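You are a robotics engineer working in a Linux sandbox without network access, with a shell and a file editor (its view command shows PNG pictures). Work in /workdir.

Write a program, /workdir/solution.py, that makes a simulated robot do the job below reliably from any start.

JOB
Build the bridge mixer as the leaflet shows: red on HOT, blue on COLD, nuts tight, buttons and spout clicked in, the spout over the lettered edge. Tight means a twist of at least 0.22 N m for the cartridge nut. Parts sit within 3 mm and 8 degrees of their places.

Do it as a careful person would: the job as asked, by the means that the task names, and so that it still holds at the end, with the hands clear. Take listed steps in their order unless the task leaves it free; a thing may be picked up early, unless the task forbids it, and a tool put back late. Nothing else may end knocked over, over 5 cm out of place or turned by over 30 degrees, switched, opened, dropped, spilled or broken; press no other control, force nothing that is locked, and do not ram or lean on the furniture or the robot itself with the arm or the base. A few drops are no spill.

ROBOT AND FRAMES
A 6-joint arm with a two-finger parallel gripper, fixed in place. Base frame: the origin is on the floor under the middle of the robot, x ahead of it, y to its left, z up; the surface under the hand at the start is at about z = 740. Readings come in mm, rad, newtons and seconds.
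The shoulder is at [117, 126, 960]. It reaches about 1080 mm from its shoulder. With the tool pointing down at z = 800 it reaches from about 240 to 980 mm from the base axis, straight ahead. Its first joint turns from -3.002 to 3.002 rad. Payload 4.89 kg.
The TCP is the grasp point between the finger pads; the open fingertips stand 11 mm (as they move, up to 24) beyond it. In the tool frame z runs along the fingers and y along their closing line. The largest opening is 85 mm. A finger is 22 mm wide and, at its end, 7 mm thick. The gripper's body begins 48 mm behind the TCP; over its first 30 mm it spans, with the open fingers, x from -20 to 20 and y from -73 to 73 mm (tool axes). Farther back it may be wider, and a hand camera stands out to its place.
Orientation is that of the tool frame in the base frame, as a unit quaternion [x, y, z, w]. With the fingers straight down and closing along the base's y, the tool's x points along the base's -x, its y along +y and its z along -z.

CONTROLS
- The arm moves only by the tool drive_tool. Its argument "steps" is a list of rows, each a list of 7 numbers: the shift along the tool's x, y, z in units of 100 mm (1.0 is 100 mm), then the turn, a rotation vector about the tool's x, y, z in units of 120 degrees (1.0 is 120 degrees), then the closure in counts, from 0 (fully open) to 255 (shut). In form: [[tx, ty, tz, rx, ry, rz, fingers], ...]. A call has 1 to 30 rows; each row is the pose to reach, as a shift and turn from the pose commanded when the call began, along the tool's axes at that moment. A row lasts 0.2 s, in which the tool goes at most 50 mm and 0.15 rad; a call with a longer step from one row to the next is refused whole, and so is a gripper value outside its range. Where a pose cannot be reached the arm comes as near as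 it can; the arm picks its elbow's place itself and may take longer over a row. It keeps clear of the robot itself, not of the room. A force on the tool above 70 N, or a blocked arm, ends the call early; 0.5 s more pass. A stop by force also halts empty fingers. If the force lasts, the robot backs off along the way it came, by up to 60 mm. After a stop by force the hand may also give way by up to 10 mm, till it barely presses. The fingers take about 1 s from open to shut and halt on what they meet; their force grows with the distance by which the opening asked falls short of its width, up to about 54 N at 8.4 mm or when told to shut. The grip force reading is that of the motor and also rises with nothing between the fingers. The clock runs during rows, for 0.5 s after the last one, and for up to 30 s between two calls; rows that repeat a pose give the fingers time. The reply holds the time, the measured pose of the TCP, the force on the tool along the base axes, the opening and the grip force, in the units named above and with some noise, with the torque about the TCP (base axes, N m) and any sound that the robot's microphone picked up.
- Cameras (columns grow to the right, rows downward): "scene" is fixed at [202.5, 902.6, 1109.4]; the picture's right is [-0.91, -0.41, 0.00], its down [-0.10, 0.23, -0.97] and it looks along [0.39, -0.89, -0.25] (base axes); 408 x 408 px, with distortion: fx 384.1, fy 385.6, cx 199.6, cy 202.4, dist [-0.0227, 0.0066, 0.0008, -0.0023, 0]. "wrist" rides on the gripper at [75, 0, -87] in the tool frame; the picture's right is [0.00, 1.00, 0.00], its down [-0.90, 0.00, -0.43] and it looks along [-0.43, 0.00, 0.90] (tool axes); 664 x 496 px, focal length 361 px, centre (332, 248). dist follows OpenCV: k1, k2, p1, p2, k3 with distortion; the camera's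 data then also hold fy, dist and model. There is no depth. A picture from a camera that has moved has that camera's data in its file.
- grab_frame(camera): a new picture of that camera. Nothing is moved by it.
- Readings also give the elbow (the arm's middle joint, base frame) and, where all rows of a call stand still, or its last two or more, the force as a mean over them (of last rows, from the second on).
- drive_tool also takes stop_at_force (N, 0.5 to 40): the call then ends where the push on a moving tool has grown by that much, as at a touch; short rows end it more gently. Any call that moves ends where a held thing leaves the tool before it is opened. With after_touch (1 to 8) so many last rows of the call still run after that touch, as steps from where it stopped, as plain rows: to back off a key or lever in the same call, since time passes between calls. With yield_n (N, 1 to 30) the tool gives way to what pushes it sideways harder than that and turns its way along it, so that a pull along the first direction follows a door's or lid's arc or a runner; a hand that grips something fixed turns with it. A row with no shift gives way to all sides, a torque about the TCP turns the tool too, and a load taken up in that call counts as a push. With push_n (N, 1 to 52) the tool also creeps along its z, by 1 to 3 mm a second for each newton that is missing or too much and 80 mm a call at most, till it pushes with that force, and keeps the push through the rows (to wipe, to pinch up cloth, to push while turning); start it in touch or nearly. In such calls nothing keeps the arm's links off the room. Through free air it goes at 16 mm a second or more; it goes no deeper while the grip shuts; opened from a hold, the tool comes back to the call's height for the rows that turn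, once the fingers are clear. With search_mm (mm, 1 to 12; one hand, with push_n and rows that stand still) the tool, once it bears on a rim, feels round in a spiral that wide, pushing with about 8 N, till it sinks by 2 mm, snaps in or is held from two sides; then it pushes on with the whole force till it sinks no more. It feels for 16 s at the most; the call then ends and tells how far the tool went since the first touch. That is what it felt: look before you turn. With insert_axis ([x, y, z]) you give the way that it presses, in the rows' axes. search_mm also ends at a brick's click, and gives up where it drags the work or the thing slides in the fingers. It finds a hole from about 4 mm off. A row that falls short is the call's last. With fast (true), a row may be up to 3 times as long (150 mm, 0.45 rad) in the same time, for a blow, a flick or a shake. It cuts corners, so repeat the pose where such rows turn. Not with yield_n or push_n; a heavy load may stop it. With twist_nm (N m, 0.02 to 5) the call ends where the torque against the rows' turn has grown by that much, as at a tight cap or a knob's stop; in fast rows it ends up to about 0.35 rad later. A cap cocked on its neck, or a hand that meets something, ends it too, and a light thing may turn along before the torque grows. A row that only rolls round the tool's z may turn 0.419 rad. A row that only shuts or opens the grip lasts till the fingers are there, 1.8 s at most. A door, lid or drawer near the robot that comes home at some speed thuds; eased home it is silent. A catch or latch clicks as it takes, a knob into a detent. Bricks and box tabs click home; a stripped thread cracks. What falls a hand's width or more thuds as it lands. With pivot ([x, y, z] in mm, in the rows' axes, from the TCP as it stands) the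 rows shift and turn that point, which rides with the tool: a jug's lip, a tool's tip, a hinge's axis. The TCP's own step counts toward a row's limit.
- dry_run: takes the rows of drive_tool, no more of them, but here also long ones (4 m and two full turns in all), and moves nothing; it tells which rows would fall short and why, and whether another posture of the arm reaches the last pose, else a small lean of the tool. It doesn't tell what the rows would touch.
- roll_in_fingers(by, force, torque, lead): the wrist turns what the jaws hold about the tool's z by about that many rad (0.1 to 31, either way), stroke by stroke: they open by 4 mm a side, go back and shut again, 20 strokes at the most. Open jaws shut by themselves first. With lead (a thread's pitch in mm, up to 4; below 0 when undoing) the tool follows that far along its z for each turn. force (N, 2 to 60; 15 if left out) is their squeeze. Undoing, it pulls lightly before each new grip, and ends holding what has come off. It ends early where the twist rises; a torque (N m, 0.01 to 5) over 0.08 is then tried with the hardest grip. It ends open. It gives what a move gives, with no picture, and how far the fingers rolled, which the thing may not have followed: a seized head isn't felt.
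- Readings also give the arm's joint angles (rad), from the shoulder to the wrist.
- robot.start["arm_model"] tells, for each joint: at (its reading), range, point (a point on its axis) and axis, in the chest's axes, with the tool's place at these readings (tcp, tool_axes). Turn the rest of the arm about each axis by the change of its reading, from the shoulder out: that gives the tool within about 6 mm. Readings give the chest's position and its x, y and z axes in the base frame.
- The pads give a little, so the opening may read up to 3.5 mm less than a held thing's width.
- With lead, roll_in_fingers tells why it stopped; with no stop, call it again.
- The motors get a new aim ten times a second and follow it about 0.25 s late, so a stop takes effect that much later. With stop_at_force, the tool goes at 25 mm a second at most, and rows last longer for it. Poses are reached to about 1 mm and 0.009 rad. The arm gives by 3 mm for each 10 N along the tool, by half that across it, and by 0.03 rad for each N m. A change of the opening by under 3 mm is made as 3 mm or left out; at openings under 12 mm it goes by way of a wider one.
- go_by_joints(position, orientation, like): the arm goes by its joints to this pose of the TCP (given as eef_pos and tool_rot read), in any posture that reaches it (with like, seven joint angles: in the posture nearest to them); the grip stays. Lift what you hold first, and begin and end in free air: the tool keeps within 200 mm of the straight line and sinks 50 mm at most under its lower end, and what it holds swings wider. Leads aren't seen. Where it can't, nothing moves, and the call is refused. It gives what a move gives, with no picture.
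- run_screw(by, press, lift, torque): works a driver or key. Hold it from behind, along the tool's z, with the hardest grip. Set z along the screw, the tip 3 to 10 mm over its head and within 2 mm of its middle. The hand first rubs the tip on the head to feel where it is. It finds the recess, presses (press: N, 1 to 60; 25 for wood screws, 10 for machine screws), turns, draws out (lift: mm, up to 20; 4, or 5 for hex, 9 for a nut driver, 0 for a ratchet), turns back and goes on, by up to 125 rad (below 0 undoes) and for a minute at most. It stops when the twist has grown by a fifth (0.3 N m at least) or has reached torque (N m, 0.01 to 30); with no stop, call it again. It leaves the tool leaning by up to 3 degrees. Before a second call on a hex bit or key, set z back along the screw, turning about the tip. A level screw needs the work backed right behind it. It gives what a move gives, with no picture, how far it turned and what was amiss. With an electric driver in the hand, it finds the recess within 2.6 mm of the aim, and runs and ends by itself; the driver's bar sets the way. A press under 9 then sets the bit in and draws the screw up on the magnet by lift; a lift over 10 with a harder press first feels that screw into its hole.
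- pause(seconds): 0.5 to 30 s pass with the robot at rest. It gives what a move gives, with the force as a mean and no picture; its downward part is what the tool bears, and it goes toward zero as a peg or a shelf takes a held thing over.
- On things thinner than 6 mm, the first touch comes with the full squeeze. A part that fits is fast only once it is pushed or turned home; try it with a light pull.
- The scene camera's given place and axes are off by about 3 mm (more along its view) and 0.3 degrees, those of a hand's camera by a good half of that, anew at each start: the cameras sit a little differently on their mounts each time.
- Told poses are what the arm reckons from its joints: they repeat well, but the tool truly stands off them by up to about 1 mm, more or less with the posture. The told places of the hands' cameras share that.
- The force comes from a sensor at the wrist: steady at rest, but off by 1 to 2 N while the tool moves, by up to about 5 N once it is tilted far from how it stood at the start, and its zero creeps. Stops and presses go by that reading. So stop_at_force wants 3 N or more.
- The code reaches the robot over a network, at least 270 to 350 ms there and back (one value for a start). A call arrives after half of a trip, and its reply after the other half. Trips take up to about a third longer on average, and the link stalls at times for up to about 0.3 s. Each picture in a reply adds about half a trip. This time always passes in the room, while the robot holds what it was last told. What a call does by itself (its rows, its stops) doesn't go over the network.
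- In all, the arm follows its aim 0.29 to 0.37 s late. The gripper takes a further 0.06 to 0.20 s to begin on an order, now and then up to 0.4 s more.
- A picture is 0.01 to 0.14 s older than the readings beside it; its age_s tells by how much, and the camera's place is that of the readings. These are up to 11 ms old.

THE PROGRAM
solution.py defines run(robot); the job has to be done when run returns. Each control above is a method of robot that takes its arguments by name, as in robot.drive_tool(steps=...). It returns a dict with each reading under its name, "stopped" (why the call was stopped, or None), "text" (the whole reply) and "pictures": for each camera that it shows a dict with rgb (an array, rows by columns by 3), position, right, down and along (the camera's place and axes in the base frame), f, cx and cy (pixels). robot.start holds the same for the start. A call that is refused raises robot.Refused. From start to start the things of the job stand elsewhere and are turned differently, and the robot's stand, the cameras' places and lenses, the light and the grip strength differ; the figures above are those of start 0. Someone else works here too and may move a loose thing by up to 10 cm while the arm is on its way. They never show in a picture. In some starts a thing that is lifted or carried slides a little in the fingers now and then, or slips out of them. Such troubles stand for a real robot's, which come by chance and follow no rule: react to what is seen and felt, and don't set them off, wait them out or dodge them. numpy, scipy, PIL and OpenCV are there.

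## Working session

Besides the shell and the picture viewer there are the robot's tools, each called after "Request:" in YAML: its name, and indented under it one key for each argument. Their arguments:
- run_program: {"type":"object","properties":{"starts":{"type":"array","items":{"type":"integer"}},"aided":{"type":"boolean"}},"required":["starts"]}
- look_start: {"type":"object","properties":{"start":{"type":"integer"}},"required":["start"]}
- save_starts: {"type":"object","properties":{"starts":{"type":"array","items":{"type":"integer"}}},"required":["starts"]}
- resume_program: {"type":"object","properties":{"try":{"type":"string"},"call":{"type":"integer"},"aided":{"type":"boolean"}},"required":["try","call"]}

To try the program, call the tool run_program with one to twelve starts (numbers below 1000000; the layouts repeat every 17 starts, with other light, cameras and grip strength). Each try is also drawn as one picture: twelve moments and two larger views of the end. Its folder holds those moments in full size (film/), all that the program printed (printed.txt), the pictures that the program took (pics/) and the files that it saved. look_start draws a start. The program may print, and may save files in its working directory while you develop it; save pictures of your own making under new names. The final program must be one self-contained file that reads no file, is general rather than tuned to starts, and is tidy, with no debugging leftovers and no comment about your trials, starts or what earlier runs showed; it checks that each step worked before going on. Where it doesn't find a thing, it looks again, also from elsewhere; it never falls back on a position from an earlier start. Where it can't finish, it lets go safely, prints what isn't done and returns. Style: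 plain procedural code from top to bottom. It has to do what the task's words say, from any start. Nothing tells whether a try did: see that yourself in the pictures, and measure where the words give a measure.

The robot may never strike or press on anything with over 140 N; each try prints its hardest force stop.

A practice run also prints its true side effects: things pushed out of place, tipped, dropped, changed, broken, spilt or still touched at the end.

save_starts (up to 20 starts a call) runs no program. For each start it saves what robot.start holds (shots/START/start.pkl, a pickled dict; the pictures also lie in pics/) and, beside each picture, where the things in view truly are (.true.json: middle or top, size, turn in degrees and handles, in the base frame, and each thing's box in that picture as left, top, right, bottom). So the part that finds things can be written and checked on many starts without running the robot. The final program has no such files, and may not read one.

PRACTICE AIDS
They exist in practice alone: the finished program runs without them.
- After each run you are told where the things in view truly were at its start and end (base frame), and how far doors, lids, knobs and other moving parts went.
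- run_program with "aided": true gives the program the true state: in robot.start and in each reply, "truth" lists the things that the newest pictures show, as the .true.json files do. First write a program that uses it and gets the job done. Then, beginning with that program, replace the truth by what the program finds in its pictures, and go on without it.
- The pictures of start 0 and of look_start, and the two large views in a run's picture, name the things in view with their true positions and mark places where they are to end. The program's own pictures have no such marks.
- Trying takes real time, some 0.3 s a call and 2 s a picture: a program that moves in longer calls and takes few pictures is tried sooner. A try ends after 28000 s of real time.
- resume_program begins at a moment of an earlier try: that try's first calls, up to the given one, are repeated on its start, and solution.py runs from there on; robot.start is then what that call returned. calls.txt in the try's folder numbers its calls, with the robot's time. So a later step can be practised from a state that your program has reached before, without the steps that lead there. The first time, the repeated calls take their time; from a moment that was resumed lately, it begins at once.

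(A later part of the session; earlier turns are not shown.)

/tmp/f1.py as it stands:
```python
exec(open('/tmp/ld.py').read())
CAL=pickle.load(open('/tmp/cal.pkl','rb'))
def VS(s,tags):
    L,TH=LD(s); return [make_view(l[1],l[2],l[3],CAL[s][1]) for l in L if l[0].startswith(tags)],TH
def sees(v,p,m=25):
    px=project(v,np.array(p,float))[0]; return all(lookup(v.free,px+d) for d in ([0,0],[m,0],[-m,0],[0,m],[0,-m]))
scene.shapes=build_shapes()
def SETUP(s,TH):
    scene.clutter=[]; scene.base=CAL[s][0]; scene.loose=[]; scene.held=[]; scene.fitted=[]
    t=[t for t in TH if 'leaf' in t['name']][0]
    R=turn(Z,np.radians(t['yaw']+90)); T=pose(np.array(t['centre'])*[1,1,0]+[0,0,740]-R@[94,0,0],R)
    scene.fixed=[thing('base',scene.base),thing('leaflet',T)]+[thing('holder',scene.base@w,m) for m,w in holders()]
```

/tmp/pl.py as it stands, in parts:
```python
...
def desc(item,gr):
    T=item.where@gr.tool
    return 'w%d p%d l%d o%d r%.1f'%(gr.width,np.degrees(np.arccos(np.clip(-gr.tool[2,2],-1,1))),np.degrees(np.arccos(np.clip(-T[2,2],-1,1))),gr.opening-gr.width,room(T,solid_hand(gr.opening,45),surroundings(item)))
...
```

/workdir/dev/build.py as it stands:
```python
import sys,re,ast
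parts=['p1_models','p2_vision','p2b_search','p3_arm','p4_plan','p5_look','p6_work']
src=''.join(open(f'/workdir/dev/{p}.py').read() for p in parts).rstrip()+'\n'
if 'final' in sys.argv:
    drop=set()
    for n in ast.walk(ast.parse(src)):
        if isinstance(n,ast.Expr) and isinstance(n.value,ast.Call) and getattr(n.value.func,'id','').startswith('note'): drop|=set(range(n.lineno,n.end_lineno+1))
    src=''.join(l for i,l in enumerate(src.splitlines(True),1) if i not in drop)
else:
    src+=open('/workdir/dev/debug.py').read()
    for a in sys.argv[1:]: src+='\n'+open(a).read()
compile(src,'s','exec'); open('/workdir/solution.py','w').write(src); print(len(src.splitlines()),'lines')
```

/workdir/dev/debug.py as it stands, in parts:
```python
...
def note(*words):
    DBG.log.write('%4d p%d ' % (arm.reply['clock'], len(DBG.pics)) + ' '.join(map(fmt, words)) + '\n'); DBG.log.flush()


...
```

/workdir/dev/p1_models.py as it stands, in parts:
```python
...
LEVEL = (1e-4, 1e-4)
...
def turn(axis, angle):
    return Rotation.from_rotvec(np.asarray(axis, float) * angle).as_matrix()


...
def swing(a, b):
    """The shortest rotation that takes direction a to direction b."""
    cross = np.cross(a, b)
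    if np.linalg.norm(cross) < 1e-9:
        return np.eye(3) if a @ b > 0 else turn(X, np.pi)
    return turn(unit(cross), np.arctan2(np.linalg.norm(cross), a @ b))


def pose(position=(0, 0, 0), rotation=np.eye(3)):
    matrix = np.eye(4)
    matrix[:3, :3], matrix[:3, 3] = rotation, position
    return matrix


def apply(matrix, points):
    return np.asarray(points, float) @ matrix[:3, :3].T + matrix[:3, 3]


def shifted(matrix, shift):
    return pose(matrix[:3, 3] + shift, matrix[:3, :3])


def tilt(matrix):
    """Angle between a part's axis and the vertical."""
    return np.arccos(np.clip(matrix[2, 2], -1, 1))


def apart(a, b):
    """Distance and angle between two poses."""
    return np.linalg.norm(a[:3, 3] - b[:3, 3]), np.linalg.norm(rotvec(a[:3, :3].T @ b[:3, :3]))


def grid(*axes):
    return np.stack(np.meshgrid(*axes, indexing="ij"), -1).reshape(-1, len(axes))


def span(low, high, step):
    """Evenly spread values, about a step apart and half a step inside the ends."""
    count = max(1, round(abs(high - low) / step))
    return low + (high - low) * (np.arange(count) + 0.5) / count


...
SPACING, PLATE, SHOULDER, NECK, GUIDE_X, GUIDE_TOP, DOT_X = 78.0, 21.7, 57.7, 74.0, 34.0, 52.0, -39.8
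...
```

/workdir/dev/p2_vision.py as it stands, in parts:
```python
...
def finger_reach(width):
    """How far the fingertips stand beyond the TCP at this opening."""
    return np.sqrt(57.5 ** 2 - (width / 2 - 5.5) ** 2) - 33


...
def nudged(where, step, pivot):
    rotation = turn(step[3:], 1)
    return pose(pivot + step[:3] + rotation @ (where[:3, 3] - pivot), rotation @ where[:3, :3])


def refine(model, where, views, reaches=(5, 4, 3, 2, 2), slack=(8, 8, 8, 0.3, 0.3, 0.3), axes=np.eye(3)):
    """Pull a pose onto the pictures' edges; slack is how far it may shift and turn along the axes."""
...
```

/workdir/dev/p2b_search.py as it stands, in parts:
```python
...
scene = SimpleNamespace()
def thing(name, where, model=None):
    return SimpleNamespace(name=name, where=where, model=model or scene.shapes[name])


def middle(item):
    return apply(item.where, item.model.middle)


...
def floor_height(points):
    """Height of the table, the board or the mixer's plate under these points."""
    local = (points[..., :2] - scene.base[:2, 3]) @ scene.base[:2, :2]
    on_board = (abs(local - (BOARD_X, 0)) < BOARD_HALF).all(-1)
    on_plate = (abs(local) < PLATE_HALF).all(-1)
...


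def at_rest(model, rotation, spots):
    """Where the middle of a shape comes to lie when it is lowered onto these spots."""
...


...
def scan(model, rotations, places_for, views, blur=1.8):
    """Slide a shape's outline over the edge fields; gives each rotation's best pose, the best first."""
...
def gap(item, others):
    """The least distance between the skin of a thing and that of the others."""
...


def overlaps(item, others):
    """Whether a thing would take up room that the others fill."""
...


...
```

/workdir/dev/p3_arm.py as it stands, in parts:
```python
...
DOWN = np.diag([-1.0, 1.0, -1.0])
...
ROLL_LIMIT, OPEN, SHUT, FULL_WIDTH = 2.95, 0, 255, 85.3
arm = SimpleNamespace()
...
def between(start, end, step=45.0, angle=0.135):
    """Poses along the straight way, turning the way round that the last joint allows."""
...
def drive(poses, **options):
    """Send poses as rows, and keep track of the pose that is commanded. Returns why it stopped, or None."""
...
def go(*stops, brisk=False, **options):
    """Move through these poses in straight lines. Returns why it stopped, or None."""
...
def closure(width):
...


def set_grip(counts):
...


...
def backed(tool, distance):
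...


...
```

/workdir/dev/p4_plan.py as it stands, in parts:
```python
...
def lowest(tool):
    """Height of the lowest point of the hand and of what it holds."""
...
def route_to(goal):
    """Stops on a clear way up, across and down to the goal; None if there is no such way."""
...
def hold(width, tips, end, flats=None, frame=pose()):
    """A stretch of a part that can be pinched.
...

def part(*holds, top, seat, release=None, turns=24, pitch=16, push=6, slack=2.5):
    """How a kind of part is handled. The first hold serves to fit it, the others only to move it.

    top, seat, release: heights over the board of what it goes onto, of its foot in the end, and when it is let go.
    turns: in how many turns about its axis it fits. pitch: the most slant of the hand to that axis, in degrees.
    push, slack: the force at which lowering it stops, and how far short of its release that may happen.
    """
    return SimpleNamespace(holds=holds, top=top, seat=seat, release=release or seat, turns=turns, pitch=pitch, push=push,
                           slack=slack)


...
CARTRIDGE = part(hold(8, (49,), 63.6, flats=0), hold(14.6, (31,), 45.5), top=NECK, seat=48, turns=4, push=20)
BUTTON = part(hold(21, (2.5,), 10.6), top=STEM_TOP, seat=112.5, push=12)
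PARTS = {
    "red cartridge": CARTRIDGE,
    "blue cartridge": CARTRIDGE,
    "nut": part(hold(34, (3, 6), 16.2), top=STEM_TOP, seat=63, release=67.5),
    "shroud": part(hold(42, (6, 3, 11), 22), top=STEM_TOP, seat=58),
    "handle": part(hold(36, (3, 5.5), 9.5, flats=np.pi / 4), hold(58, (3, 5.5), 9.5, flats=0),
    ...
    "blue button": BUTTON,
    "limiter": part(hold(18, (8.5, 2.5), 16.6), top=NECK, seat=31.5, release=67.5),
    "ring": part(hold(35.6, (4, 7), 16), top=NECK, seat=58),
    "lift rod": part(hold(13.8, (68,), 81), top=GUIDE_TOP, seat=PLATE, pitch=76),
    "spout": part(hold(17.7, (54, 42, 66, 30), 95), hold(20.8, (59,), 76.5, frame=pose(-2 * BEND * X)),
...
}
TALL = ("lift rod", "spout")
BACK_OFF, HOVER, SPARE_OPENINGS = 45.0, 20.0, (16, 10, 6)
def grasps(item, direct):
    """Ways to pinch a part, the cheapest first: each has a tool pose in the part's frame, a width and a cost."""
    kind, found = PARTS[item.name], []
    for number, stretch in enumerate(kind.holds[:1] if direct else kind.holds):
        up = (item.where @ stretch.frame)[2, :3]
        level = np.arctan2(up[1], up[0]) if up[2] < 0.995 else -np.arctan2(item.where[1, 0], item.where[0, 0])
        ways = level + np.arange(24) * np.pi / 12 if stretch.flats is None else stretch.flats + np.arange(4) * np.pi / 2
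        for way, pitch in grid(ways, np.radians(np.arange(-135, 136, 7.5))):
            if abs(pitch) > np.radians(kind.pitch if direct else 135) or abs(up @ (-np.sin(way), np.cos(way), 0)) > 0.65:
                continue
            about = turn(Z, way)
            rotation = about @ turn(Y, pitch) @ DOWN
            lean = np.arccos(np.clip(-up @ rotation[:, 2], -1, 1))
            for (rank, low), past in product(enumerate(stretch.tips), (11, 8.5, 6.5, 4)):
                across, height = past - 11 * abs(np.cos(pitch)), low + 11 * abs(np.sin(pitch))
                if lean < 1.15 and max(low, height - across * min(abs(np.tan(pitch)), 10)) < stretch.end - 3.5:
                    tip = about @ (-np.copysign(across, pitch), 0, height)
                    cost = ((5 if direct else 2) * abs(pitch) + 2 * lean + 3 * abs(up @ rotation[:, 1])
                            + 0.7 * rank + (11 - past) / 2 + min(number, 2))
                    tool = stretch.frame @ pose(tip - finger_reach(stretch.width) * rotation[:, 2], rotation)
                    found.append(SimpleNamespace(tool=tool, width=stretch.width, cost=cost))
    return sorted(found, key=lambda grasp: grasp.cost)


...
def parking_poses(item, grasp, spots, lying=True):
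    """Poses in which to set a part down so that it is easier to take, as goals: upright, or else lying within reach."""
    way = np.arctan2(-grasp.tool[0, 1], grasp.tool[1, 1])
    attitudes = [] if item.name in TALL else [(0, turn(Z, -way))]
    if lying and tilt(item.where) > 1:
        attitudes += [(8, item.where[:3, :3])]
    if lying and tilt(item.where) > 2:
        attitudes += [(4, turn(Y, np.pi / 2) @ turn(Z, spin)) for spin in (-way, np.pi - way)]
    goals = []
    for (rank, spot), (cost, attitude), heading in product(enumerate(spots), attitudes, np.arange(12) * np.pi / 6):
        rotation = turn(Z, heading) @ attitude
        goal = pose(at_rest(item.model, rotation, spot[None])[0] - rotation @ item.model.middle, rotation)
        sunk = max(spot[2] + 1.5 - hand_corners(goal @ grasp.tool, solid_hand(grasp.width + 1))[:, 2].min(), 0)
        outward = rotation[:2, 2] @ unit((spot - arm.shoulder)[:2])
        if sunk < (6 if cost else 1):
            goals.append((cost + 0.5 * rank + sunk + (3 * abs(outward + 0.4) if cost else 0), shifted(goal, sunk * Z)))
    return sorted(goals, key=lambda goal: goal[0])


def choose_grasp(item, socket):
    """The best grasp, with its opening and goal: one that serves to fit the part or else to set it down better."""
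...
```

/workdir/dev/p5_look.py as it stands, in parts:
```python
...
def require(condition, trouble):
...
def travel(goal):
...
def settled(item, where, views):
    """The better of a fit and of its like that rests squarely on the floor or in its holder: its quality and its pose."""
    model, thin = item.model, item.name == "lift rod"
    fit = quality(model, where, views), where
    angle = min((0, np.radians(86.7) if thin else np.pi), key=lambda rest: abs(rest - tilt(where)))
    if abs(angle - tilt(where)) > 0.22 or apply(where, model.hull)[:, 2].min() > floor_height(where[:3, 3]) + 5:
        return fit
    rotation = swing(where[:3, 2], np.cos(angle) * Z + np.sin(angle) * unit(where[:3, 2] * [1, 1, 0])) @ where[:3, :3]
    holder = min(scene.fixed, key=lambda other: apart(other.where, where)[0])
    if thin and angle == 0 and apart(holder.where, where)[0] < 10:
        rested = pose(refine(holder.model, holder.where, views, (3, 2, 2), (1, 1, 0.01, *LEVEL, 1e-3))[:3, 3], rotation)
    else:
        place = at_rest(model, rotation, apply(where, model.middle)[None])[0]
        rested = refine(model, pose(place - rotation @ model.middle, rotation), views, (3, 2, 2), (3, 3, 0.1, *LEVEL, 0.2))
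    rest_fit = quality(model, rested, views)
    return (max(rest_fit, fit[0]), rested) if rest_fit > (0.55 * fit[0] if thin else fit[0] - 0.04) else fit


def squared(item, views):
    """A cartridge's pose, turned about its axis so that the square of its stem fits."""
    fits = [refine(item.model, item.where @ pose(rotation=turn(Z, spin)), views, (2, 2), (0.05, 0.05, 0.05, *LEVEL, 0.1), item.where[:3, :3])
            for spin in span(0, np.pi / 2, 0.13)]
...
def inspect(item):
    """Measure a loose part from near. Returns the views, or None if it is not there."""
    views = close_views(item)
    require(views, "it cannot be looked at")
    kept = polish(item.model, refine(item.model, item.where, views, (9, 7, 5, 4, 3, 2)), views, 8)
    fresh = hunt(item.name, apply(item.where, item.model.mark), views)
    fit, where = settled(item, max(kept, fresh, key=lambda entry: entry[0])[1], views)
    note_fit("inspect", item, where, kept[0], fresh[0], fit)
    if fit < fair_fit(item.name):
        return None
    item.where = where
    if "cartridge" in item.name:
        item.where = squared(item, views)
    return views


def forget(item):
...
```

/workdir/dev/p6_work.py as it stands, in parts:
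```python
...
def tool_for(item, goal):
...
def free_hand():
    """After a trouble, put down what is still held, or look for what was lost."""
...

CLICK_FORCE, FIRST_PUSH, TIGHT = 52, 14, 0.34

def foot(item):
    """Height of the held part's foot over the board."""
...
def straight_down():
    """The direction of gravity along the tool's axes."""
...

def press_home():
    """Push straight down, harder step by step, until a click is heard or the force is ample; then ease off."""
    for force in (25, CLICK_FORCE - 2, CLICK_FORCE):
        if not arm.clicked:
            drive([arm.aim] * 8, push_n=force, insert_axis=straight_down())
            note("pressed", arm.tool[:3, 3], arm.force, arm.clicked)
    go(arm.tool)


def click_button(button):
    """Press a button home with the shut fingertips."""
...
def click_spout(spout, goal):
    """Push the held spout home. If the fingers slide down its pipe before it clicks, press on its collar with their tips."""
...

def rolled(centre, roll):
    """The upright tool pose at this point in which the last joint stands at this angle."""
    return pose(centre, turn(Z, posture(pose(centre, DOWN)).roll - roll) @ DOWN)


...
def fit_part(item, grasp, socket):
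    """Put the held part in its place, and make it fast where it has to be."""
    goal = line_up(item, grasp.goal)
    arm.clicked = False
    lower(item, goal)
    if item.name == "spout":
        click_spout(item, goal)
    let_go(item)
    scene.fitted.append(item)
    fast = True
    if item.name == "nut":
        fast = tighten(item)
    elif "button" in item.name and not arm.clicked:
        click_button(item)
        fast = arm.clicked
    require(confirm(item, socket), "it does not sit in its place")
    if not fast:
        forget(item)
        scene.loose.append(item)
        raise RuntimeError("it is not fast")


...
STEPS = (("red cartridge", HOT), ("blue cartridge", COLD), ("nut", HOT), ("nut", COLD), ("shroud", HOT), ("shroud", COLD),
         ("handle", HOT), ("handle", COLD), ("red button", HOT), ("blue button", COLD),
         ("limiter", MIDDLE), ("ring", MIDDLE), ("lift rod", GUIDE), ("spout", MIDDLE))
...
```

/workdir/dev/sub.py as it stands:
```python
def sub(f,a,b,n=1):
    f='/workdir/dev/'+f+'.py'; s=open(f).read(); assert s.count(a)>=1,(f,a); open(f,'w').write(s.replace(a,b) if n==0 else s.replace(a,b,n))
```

View /tmp/o.png

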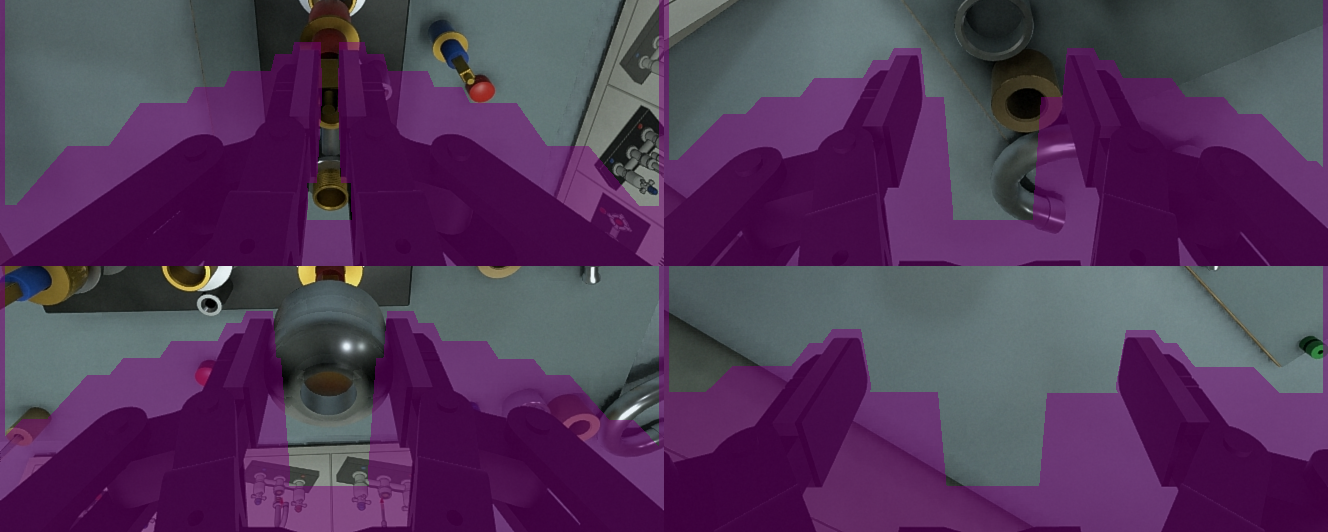

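```bash
cd /workdir; python3 - <<'E'
exec(open('/workdir/dev/sub.py').read())
f='p6_work'
s=open('/workdir/dev/p6_work.py').read()
a=s.index('def press_home'); b=s.index('def rolled(')
s=s[:a]+'''def click_home(item, socket):
    """Press a part home with the fingertips, harder step by step, until it clicks.

    They bear shut on a button's top. For the spout they come from behind, astride the lift rod, and bear on its collar.
    """
    if item.name == "spout":
        width, rotation = 25, socket[:3, :3] @ turn(Y, 0.52) @ DOWN
        touch = pose(apply(socket, (NECK + 6) * Z) + rotation @ (11, 0, -finger_reach(width)), rotation)
        set_grip(closure(width))
        travel(backed(touch, 30))
    else:
        rotation = swing(arm.aim[:3, 2], -Z) @ arm.aim[:3, :3]
        touch = pose(apply(item.where, (0, 0, 13 + finger_reach(0))), rotation)
        go(backed(touch, 30))
        set_grip(SHUT)
    if go(shifted(touch, 3 * Z), shifted(touch, -7 * Z), stop_at_force=5):
        for force in (25, CLICK_FORCE, CLICK_FORCE):
            if not arm.clicked:
                drive([arm.aim] * 8, push_n=force, insert_axis=straight_down())
                note("pressed", arm.tool[:3, 3] - touch[:3, 3], arm.force, arm.clicked)
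    go(arm.tool, shifted(touch, 3 * Z), backed(touch, BACK_OFF))


'''+s[b:]
open('/workdir/dev/p6_work.py','w').write(s)
sub(f,'''        click_spout(item, goal)
''','''        go(shifted(arm.aim, -FIRST_PUSH * Z), stop_at_force=40)
        note("pushed", foot(item) - PARTS["spout"].seat, arm.force, arm.clicked, arm.reply["stopped"])
        go(arm.tool)
''')
sub(f,'''    elif "button" in item.name and not arm.clicked:
        click_button(item)
''','''    elif (item.name == "spout" or "button" in item.name) and not arm.clicked:
        item.where = goal
        click_home(item, socket)
''')
sub(f,"CLICK_FORCE, FIRST_PUSH, TIGHT = 52,","CLICK_FORCE, FIRST_PUSH, TIGHT = 50,")
f='p5_look'
sub(f,'''    holder = min(scene.fixed, key=lambda other: apart(other.where, where)[0])
    if thin and angle == 0 and apart(holder.where, where)[0] < 10:
        rested = pose(refine(holder.model, holder.where, views, (3, 2, 2), (1, 1, 0.01, *LEVEL, 1e-3))[:3, 3], rotation)
    else:
        place = at_rest(model, rotation, apply(where, model.middle)[None])[0]
''','''    place = at_rest(model, rotation, apply(where, model.middle)[None])[0]
    holder = min(scene.fixed, key=lambda other: np.linalg.norm((other.where[:3, 3] - place)[:2]))
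    if thin and angle:
        rotations = [turn(Z, yaw) @ rotation for yaw in span(-0.15, 0.15, 0.015)]
        rested = scan(model, rotations, lambda turned: at_rest(model, turned, place[:2] + grid(*[span(-5, 5, 0.6)] * 2)), views, 2)[0]
    elif thin and np.linalg.norm((holder.where[:3, 3] - place)[:2]) < 12:
        rested = pose(refine(holder.model, holder.where, views, (3, 2, 2), (1, 1, 0.01, *LEVEL, 1e-3))[:3, 3], rotation)
    else:
''')
sub(f,"(0.55 * fit[0] if thin","(0.5 * fit[0] if thin")
f='p4_plan'
sub(f,"(11, 8.5, 6.5, 4))","(11, 8.5, 6.5, 4, 2.5))")
sub(f,"part(hold(13.8, (68,), 81), top=GUIDE_TOP, seat=PLATE, pitch=76)","part(hold(13.8, (68,), 81), hold(6, (38, 20), 62), top=GUIDE_TOP, seat=PLATE, pitch=76, slack=7)")
E
python3 dev/build.py; cat > /tmp/pl2.py <<'E'
exec(open('/tmp/pl.py').read().split("if __name__")[0])
rng=np.random.default_rng(int(sys.argv[1])); t00=time.time()
ATT={'cartridge':[83],'nut':[0,90,180],'shroud':[0,90,150,180],'handle':[0],'button':[0,90,180],'limiter':[0,90],'ring':[0,90],'rod':[86.7],'spout':[95]}
while time.time()-t00<float(sys.argv[2]):
    s=int(rng.choice([0,3,6])); L,TH=LD(s); SETUP(s,TH); arm.shoulder=np.array([60,0,960.])
    k=rng.integers(14); n,c=STEPS[k]
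    if len(sys.argv)>3 and not any(x in n for x in sys.argv[3:]): continue
    for n2,c2 in STEPS[:k]: scene.fitted.append(thing(n2,scene.base@pose(c2)@pose(PARTS[n2].seat*Z)))
    m=scene.shapes[n]; a=rng.choice(ATT[n.split()[-1]])
    while 1:
        R=turn(Z,rng.uniform(0,6.28))@turn(Y,np.radians(a))@turn(Z,rng.choice([-1,1])*np.pi/2)
        p=np.array([rng.uniform(-110,110),rng.uniform(-190,190),0]); sp=apply(scene.base,p)
        item=thing(n,pose(at_rest(m,R,sp[None])[0]-R@m.middle,R))
        fl=floor_height(apply(item.where,m.hull))
        if gap(item,scene.fixed+scene.fitted)>1.5 and not overlaps(item,scene.fixed+scene.fitted) and fl.max()==fl.min(): break
    gp=gap(item,scene.fixed[:1]+scene.fitted); scene.loose=[item]; sock=scene.base@pose(c); txt=''; t0=time.time()
    for j in range(4):
        pl=choose_grasp(item,sock)
        if not pl: txt+='NONE'; break
        if pl.direct: txt+=desc(item,pl); break
        txt+='PARK(%s ->%d) '%(desc(item,pl),np.degrees(tilt(pl.goal))); item.where=pl.goal
    print(s,k,n,a,p[:2].round(),'plate' if fl.max()>760 else '','gap%d'%gp,txt,'%ds'%(time.time()-t0),flush=True)
E
export OMP_NUM_THREADS=1 OPENBLAS_NUM_THREADS=1; (timeout 570 python3 /tmp/pl2.py 1 450 > /tmp/pl_a.txt 2>&1 &  timeout 570 python3 /tmp/pl2.py 2 450 > /tmp/pl_b.txt 2>&1; wait); cat /tmp/pl_a.txt /tmp/pl_b.txt
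```

```text
1700 lines
3 7 handle 0 [ 99. -72.]  gap16 w36 p0 l0 o16 r8.4 0s
0 12 lift rod 86.7 [-75. 179.]  gap12 w13 p59 l26 o16 r2.6 1s
3 7 handle 0 [ -68. -159.]  gap2 w36 p7 l7 o16 r2.3 1s
6 3 nut 180 [ 102. -133.]  gap30 NONE 1s
0 6 handle 0 [  20. -181.]  gap22 w36 p0 l0 o16 r5.7 0s
3 6 handle 0 [ 72. 146.]  gap1 w36 p0 l0 o16 r8.4 0s
0 9 blue button 0 [-74. -47.]  gap8 w21 p7 l7 o16 r4.3 1s
6 10 limiter 0 [ -23. -188.]  gap44 w18 p7 l7 o16 r10.0 16s
0 8 red button 0 [ 68. -60.]  gap3 w21 p14 l14 o16 r3.3 1s
3 13 spout 95 [102. -37.]  gap3 w17 p59 l37 o16 r2.6 2s
6 4 shroud 150 [-23. 168.]  gap12 PARK(w42 p135 l23 o16 r6.1 ->89) PARK(w42 p52 l37 o16 r12.8 ->0) w42 p0 l0 o16 r9.4 21s
0 13 spout 95 [101. 173.]  gap3 w17 p52 l42 o16 r6.7 1s
0 11 ring 0 [  97. -181.]  gap47 w35 p0 l0 o16 r9.9 14s
0 1 blue cartridge 83 [  23. -177.]  gap7 PARK(w8 p52 l30 o16 r7.3 ->0) w8 p0 l0 o16 r20.0 0s
3 0 red cartridge 83 [ 63. 158.]  gap8 PARK(w14 p67 l21 o16 r4.7 ->0) w8 p0 l0 o16 r20.0 1s
6 0 red cartridge 83 [ 32. 170.]  gap13 PARK(w8 p45 l37 o16 r6.3 ->0) w8 p0 l0 o16 r20.0 0s
6 1 blue cartridge 83 [ -96. -127.]  gap28 PARK(w8 p52 l30 o16 r6.9 ->0) w8 p0 l0 o16 r20.0 1s
6 3 nut 90 [-22. 170.]  gap17 PARK(w34 p59 l33 o10 r3.3 ->0) w34 p0 l0 o16 r8.7 9s
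0 6 handle 0 [ 106. -189.]  gap52 w36 p0 l0 o16 r8.4 0s
0 3 nut 90 [-82. 116.]  gap10 PARK(w34 p82 l16 o16 r2.5 ->89) PARK(w34 p52 l37 o16 r8.3 ->0) w34 p0 l0 o16 r8.7 10s
3 11 ring 90 [  73. -170.]  gap23 PARK(w35 p59 l33 o16 r3.4 ->0) w35 p0 l0 o16 r9.9 18s
0 1 blue cartridge 83 [93. 62.]  gap17 PARK(w8 p75 l7 o16 r7.8 ->0) w8 p0 l0 o16 r20.0 0s
3 2 nut 90 [-83. 177.]  gap39 PARK(w34 p52 l37 o16 r7.8 ->0) w34 p0 l0 o16 r8.7 6s
0 9 blue button 90 [ 98. 119.]  gap32 PARK(w21 p89 l0 o16 r5.6 ->89) PARK(w21 p89 l0 o16 r5.8 ->89) PARK(w21 p59 l30 o16 r3.6 ->0) w21 p0 l0 o16 r4.3 12s
0 13 spout 95 [103. 187.]  gap28 w17 p59 l35 o16 r4.2 1s
6 0 red cartridge 83 [88. 82.]  gap9 PARK(w8 p45 l37 o16 r7.0 ->0) w8 p0 l0 o16 r20.0 0s
6 3 nut 180 [-89. 155.]  gap25 NONE 1s
3 10 limiter 90 [ -71. -163.]  gap24 PARK(w18 p59 l30 o6 r2.5 ->0) w18 p0 l0 o16 r10.1 48s
0 3 nut 0 [73.  7.]  gap2 w34 p0 l0 o16 r8.0 1s
0 4 shroud 0 [ 82. -44.]  gap6 w42 p0 l0 o16 r9.4 0s
6 7 handle 0 [91. 50.]  gap13 w36 p7 l7 o16 r2.0 0s
6 4 shroud 180 [ 87. -87.]  gap12 PARK(w42 p135 l45 o16 r12.8 ->89) PARK(w42 p52 l37 o16 r9.7 ->0) w42 p0 l0 o16 r9.4 16s
6 5 shroud 180 [  99. -104.]  gap24 PARK(w42 p135 l45 o16 r15.0 ->89) PARK(w42 p59 l30 o16 r13.0 ->0) w42 p0 l0 o16 r9.4 23s
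0 2 nut 0 [ 80. 160.]  gap21 w34 p0 l0 o16 r8.7 4s
6 5 shroud 180 [ 78. -26.]  gap3 PARK(w42 p135 l45 o16 r7.2 ->89) PARK(w42 p29 l59 o16 r11.9 ->0) w42 p0 l0 o16 r9.4 12s
0 0 red cartridge 83 [ -75. -114.]  gap10 PARK(w14 p75 l30 o16 r0.5 ->0) w8 p0 l0 o16 r20.0 1s
6 8 red button 0 [  -1. -153.]  gap8 w21 p7 l7 o16 r4.1 2s
0 1 blue cartridge 83 [110.  -9.]  gap37 PARK(w8 p52 l30 o16 r7.3 ->0) w8 p0 l0 o16 r20.0 0s
6 4 shroud 0 [-84.   9.]  gap9 w42 p0 l0 o16 r9.4 1s
6 11 ring 90 [  95. -128.]  gap22 PARK(w35 p59 l33 o16 r5.3 ->0) w35 p0 l0 o16 r9.9 22s
6 7 handle 0 [ 74. 165.]  gap8 w36 p0 l0 o16 r8.4 0s
6 6 handle 0 [109. 173.]  gap43 w36 p0 l0 o16 r8.4 0s
3 7 handle 0 [  48. -177.]  gap15 w36 p0 l0 o16 r8.4 0s
6 0 red cartridge 83 [ 86. 154.]  gap16 PARK(w8 p59 l22 o16 r7.5 ->0) w8 p0 l0 o16 r20.0 0s
0 1 blue cartridge 83 [-38. 164.]  gap16 PARK(w8 p59 l22 o16 r4.4 ->0) w8 p0 l0 o16 r20.0 0s
3 11 ring 90 [103. -39.]  gap29 PARK(w35 p59 l33 o16 r5.4 ->0) w35 p0 l0 o16 r9.9 26s
3 2 nut 0 [  74. -186.]  gap39 w34 p0 l0 o16 r8.7 6s
6 6 handle 0 [   1. -161.]  gap2 w36 p0 l0 o16 r8.0 0s
6 1 blue cartridge 83 [  -3. -170.]  gap16 PARK(w8 p52 l30 o16 r7.3 ->0) w8 p0 l0 o16 r20.0 0s
6 11 ring 90 [-81. 116.]  gap14 PARK(w35 p119 l29 o16 r5.0 ->89) PARK(w35 p29 l59 o16 r8.5 ->0) w35 p0 l0 o16 r9.9 29s
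6 8 red button 0 [-81.  66.]  gap16 w21 p7 l7 o16 r4.3 6s
3 9 blue button 0 [ 56. 160.]  gap16 w21 p0 l0 o16 r4.3 3s
6 7 handle 0 [-35. 162.]  gap2 w36 p0 l0 o16 r4.3 0s
0 12 lift rod 86.7 [-82. 181.]  gap43 w13 p59 l26 o16 r2.6 1s
0 12 lift rod 86.7 [ 96. 175.]  gap50 w13 p59 l26 o16 r2.6 1s
6 5 shroud 180 [-40. 184.]  gap28 PARK(w42 p135 l45 o16 r14.3 ->89) PARK(w42 p52 l37 o16 r12.8 ->0) w42 p0 l0 o16 r9.4 51s
0 11 ring 90 [ -84. -108.]  gap13 PARK(w35 p112 l22 o10 r2.2 ->89) PARK(w35 p52 l37 o16 r9.2 ->0) w35 p0 l0 o16 r9.9 30s
6 11 ring 0 [  63. -169.]  gap18 w35 p0 l0 o16 r9.9 10s
6 3 nut 0 [-90.  38.]  gap18 w34 p0 l0 o16 r8.3 4s
6 10 limiter 90 [-69. -59.]  gap2 NONE 1s
3 8 red button 90 [-40. 161.]  gap16 NONE 0s
6 3 nut 90 [ -87. -113.]  gap13 PARK(w34 p59 l33 o16 r6.1 ->0) w34 p0 l0 o16 r8.7 12s
0 6 handle 0 [86. 43.]  gap4 w36 p0 l0 o16 r8.2 0s
0 11 ring 0 [ 88. 127.]  gap15 w35 p0 l0 o16 r9.9 7s
3 5 shroud 150 [96. 95.]  gap20 PARK(w42 p135 l17 o16 r13.2 ->89) PARK(w42 p29 l59 o16 r11.9 ->0) w42 p0 l0 o16 r9.4 29s
0 8 red button 180 [ 102. -104.]  gap37 NONE 0s
0 9 blue button 180 [-45. 162.]  gap17 NONE 0s
0 10 limiter 0 [106. -21.]  gap42 w18 p0 l0 o16 r10.1 44s
0 3 nut 0 [ -77. -110.]  gap6 w34 p0 l0 o16 r8.7 1s
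6 6 handle 0 [84. 23.]  gap2 w36 p7 l7 o16 r4.2 0s
0 9 blue button 90 [ -46. -150.]  gap4 NONE 0s
3 0 red cartridge 83 [  70. -145.]  gap2 PARK(w14 p105 l26 o16 r2.9 ->83) PARK(w8 p75 l8 o16 r7.8 ->0) w8 p0 l0 o16 r20.0 2s
0 13 spout 95 [108. 176.]  gap11 w17 p52 l42 o16 r6.7 1s
3 11 ring 90 [-73. -54.]  gap4 PARK(w35 p119 l33 o16 r5.4 ->89) PARK(w35 p52 l37 o16 r9.2 ->0) w35 p0 l0 o16 r9.9 18s
6 1 blue cartridge 83 [97. 45.]  gap26 PARK(w8 p75 l7 o16 r7.8 ->0) w8 p0 l0 o16 r20.0 0s
6 2 nut 180 [  51. -168.]  gap16 NONE 1s
6 4 shroud 0 [  98. -149.]  gap26 w42 p0 l0 o16 r9.4 1s
0 6 handle 0 [92. -7.]  gap12 w36 p0 l0 o16 r8.4 0s
0 9 blue button 90 [ -3. 172.]  gap26 PARK(w21 p105 l15 o16 r3.2 ->89) PARK(w21 p59 l29 o16 r3.6 ->0) w21 p0 l0 o16 r4.3 5s
3 11 ring 90 [ 92. 120.]  gap18 PARK(w35 p75 l14 o16 r9.6 ->89) PARK(w35 p52 l37 o16 r9.2 ->0) w35 p0 l0 o16 r9.9 28s
6 2 nut 90 [ 86. -66.]  gap13 PARK(w34 p105 l21 o16 r6.2 ->89) PARK(w34 p59 l33 o16 r4.7 ->0) w34 p0 l0 o16 r8.7 20s
0 1 blue cartridge 83 [ 81. -33.]  gap15 PARK(w8 p82 l0 o6 r1.9 ->0) w8 p0 l0 o16 r20.0 4s
0 11 ring 90 [-79. -74.]  gap6 PARK(w35 p29 l59 o16 r4.5 ->0) w35 p0 l0 o16 r9.9 17s
3 5 shroud 180 [-74. 151.]  gap7 PARK(w42 p135 l45 o16 r15.0 ->89) PARK(w42 p37 l52 o16 r12.2 ->0) w42 p0 l0 o16 r9.4 27s
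0 11 ring 0 [103. 131.]  gap30 w35 p0 l0 o16 r9.9 12s
6 8 red button 90 [-72.  31.]  gap8 NONE 0s
0 6 handle 0 [ 99. 138.]  gap16 w36 p0 l0 o16 r8.4 0s
6 3 nut 90 [-87.  14.]  gap14 PARK(w34 p59 l33 o16 r4.8 ->0) w34 p0 l0 o16 r8.7 14s
0 13 spout 95 [ 72. 123.]  gap3 w17 p45 l50 o16 r6.8 1s
6 13 spout 95 [  59. -151.]  gap14 w17 p52 l42 o16 r6.7 1s
3 11 ring 0 [ 98. -74.]  gap26 w35 p0 l0 o16 r9.7 7s
6 9 blue button 90 [ 77. -40.]  gap10 NONE 1s
3 2 nut 180 [-22. 155.]  gap4 NONE 2s
6 0 red cartridge 83 [106.  55.]  gap20 PARK(w8 p75 l7 o16 r7.0 ->0) w8 p0 l0 o16 r20.0 0s
0 8 red button 180 [-68. 185.]  gap43 NONE 0s
0 7 handle 0 [-74. 164.]  gap12 w36 p0 l0 o16 r7.9 0s
6 11 ring 90 [ 29. -27.] plate gap1 NONE 22s
0 6 handle 0 [108. 184.]  gap49 w36 p0 l0 o16 r8.4 0s
3 6 handle 0 [107. -78.]  gap28 w36 p0 l0 o16 r8.3 0s
3 8 red button 0 [-86.  54.]  gap21 w21 p0 l0 o16 r4.3 2s
0 5 shroud 0 [   6. -164.]  gap8 w42 p0 l0 o16 r9.4 1s
0 5 shroud 0 [-53. 161.]  gap6 w42 p0 l0 o16 r9.4 1s
0 9 blue button 180 [  63. -161.]  gap18 NONE 0s
0 6 handle 0 [98. 19.]  gap17 w36 p0 l0 o16 r8.4 0s
3 4 shroud 90 [-83. -17.]  gap7 PARK(w42 p59 l33 o16 r3.4 ->0) w42 p0 l0 o16 r9.4 12s
0 1 blue cartridge 83 [  83. -140.]  gap20 PARK(w8 p75 l7 o10 r4.6 ->0) w8 p0 l0 o16 r20.0 1s
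3 5 shroud 0 [-30. 170.]  gap14 w42 p0 l0 o16 r9.4 1s
0 9 blue button 180 [-84.  18.]  gap19 NONE 0s
6 2 nut 0 [  29. -164.]  gap12 w34 p0 l0 o16 r8.7 2s
6 8 red button 90 [ 79. 172.]  gap37 PARK(w21 p59 l29 o16 r1.1 ->0) w21 p0 l0 o16 r4.3 5s
3 12 lift rod 86.7 [ 49. 161.]  gap23 w13 p75 l11 o16 r5.4 0s
0 1 blue cartridge 83 [ 88. 145.]  gap6 PARK(w8 p59 l22 o16 r7.5 ->0) w8 p0 l0 o16 r20.0 0s
3 2 nut 90 [  80. -117.]  gap9 PARK(w34 p105 l21 o16 r5.3 ->89) PARK(w34 p52 l37 o16 r8.3 ->0) w34 p0 l0 o16 r8.7 9s
6 11 ring 90 [-82. 158.]  gap26 PARK(w35 p82 l7 o16 r9.6 ->89) PARK(w35 p52 l37 o16 r9.2 ->0) w35 p0 l0 o16 r9.9 44s
6 9 blue button 180 [107. 156.]  gap47 NONE 0s
3 6 handle 0 [102. 174.]  gap39 w36 p0 l0 o16 r8.4 0s
3 5 shroud 90 [ 92. 179.]  gap34 PARK(w42 p82 l7 o16 r13.4 ->89) PARK(w42 p29 l59 o16 r11.9 ->0) w42 p0 l0 o16 r9.4 26s
6 8 red button 90 [-80.  25.]  gap14 NONE 0s
6 2 nut 0 [81. 51.]  gap9 w34 p0 l0 o16 r7.7 1s
3 13 spout 95 [  52. -172.]  gap18 w17 p45 l50 o16 r6.8 1s
3 11 ring 90 [ -79. -169.]  gap24 PARK(w35 p59 l33 o16 r5.8 ->0) w35 p0 l0 o16 r9.9 19s
```

```bash
cd /workdir; python3 - <<'E'
exec(open('/workdir/dev/sub.py').read())
f='p4_plan'
sub(f,'''def part(*holds''','''def disc_holds(radius, height, tips, dome=0.0):
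    """The holds of a squat round part: round its side from above and from below, and by its two faces."""
    return (hold(2 * radius, tips, height - dome), hold(2 * radius, tips, height, frame=pose(height * Z, turn(X, np.pi))),
            *(hold(height, (3,), 2 * radius, 0, pose(height / 2 * Z - radius * way, swing(Z, way))) for way in (X, Y, -X, -Y)))


def part(*holds''')
sub(f,"part(hold(21, (2.5,), 10.6),","part(*disc_holds(10.5, 13, (2.5,), dome=2.4),")
sub(f,"part(hold(34, (3, 6), 16.2),","part(*disc_holds(17, 16.2, (3, 6)),")
sub(f,"part(hold(18, (8.5, 2.5), 16.6),","part(*disc_holds(9, 16.6, (8.5, 2.5)),")
sub(f,"part(hold(35.6, (4, 7), 16),","part(*disc_holds(17.8, 16, (4, 7)),")
sub(f,'TALL = ("lift rod", "spout")','TALL, REVERSIBLE = ("lift rod", "spout"), ("handle", "limiter", "ring")')
sub(f,'''    if lying and tilt(item.where) > 1:
''','''    if item.name in REVERSIBLE and tilt(item.where) > 1:
        attitudes += [(0, turn(X, np.pi) @ turn(Z, -way))]
    if lying and tilt(item.where) > 1:
''')
f='p5_look'
sub(f,'''        item.where = squared(item, views)
''','''        item.where = squared(item, views)
    if item.name in REVERSIBLE and tilt(where) > np.pi / 2:
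        item.where = nudged(where, np.r_[0, 0, 0, np.pi * where[:3, 0]], middle(item))
''')
E
python3 - <<'E'
s=open('/tmp/pl2.py').read()
s=s.replace("item.where=pl.goal\n","item.where=pl.goal\n        if n in REVERSIBLE and tilt(item.where)>np.pi/2: item.where=nudged(item.where, np.r_[0, 0, 0, np.pi * item.where[:3, 0]], middle(item))\n")
s=s.replace("'nut':[0,90,180]","'nut':[90,180]").replace("'button':[0,90,180],'limiter':[0,90],'ring':[0,90]","'button':[90,180,165],'limiter':[90],'ring':[90]")
open('/tmp/pl2.py','w').write(s)
E
cat > dev/droptest.py <<'E'
_fit = fit_part
_dropped = set()
FIRST_PUSH = 0.01
def fit_part(item, grasp, socket):
    key = (item.name, round(socket[1, 3]))
    if key in _dropped:
        return _fit(item, grasp, socket)
    _dropped.add(key)
    rng = np.random.default_rng(int(abs(arm.tool[0, 3] * 1000)))
    target = tool_for(item, shifted(grasp.goal, (PARTS[item.name].top + HOVER - PARTS[item.name].release) * Z))
    stops = route_to(target)
    require(stops, 'test: no way')
    way = between(stops[0], stops[-2])
    k = int(len(way) * rng.uniform(0.1, 0.75))
    go(stops[0])
    drive(way[:k + 1])
    arm.grip = closure(arm.width + 14)
    drive([w @ pose(rotation=turn(Y, 0.0)) for w in way[k + 1:k + 3]] or [arm.aim])
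    note('TESTDROP', middle(item), arm.tool[:3, 3], lowest(arm.tool) - scene.base[2, 3])
    arm.width = 0
    globals()['still_held'] = lambda i: False
    try:
        free_hand()
    finally:
        globals()['still_held'] = _still
    raise RuntimeError('test drop')
_still = still_held
E
export OMP_NUM_THREADS=1 OPENBLAS_NUM_THREADS=1; (timeout 400 python3 /tmp/pl2.py 1 250 nut button limiter ring rod > /tmp/pl_a.txt 2>&1 &  timeout 400 python3 /tmp/pl2.py 2 250 nut button rod > /tmp/pl_b.txt 2>&1; wait); cat /tmp/pl_a.txt /tmp/pl_b.txt
```

```text
0 2 nut 180 [-81. -37.]  gap9 PARK(w34 p150 l30 o16 r2.6 ->89) PARK(w34 p59 l29 o16 r8.4 ->0) w34 p0 l0 o16 r8.7 46s
3 12 lift rod 86.7 [102.  85.]  gap5 PARK(w6 p97 l10 o16 r2.4 ->86) w13 p59 l26 o16 r2.7 2s
3 12 lift rod 86.7 [103.   6.]  gap24 w13 p67 l19 o16 r2.8 0s
3 8 red button 180 [  92. -175.]  gap46 PARK(w21 p142 l37 o16 r3.8 ->89) PARK(w21 p59 l29 o16 r3.6 ->0) w21 p0 l0 o16 r4.3 64s
3 8 red button 165 [ -68. -159.]  gap18 PARK(w21 p165 l0 o16 r6.5 ->165) PARK(w21 p165 l0 o16 r7.6 ->165) PARK(w21 p165 l0 o16 r7.6 ->165) PARK(w21 p165 l0 o16 r7.6 ->165)  58s
6 3 nut 180 [ 102. -133.]  gap30 PARK(w34 p150 l30 o16 r8.4 ->89) PARK(w34 p59 l29 o16 r8.4 ->0) w34 p0 l0 o16 r8.7 120s
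6 3 nut 90 [-90.  38.]  gap16 PARK(w34 p52 l39 o10 r2.3 ->0) w34 p0 l0 o16 r8.7 20s
6 2 nut 180 [103.  70.]  gap31 PARK(w34 p150 l29 o16 r8.4 ->89) PARK(w34 p29 l59 o16 r7.6 ->0) w34 p0 l0 o16 r8.7 124s
0 2 nut 90 [ 86. 105.]  gap22 PARK(w34 p105 l15 o16 r8.7 ->89) PARK(w34 p59 l29 o16 r3.7 ->0) w34 p0 l0 o16 r8.7 50s
6 12 lift rod 86.7 [85. 68.]  gap15 w13 p59 l26 o16 r2.6 0s
3 9 blue button 180 [ -88. -175.]  gap44 PARK(w21 p142 l37 o16 r3.8 ->89) PARK(w21 p59 l29 o16 r3.6 ->0) w21 p0 l0 o16 r4.3 38s
6 8 red button 180 [-25. 180.]  gap35 PARK(w21 p179 l0 o16 r4.1 ->180) PARK(w21 p142 l37 o16 r3.8 ->89) PARK(w21 p59 l30 o16 r3.6 ->0) w21 p0 l0 o16 r4.3 123s
```

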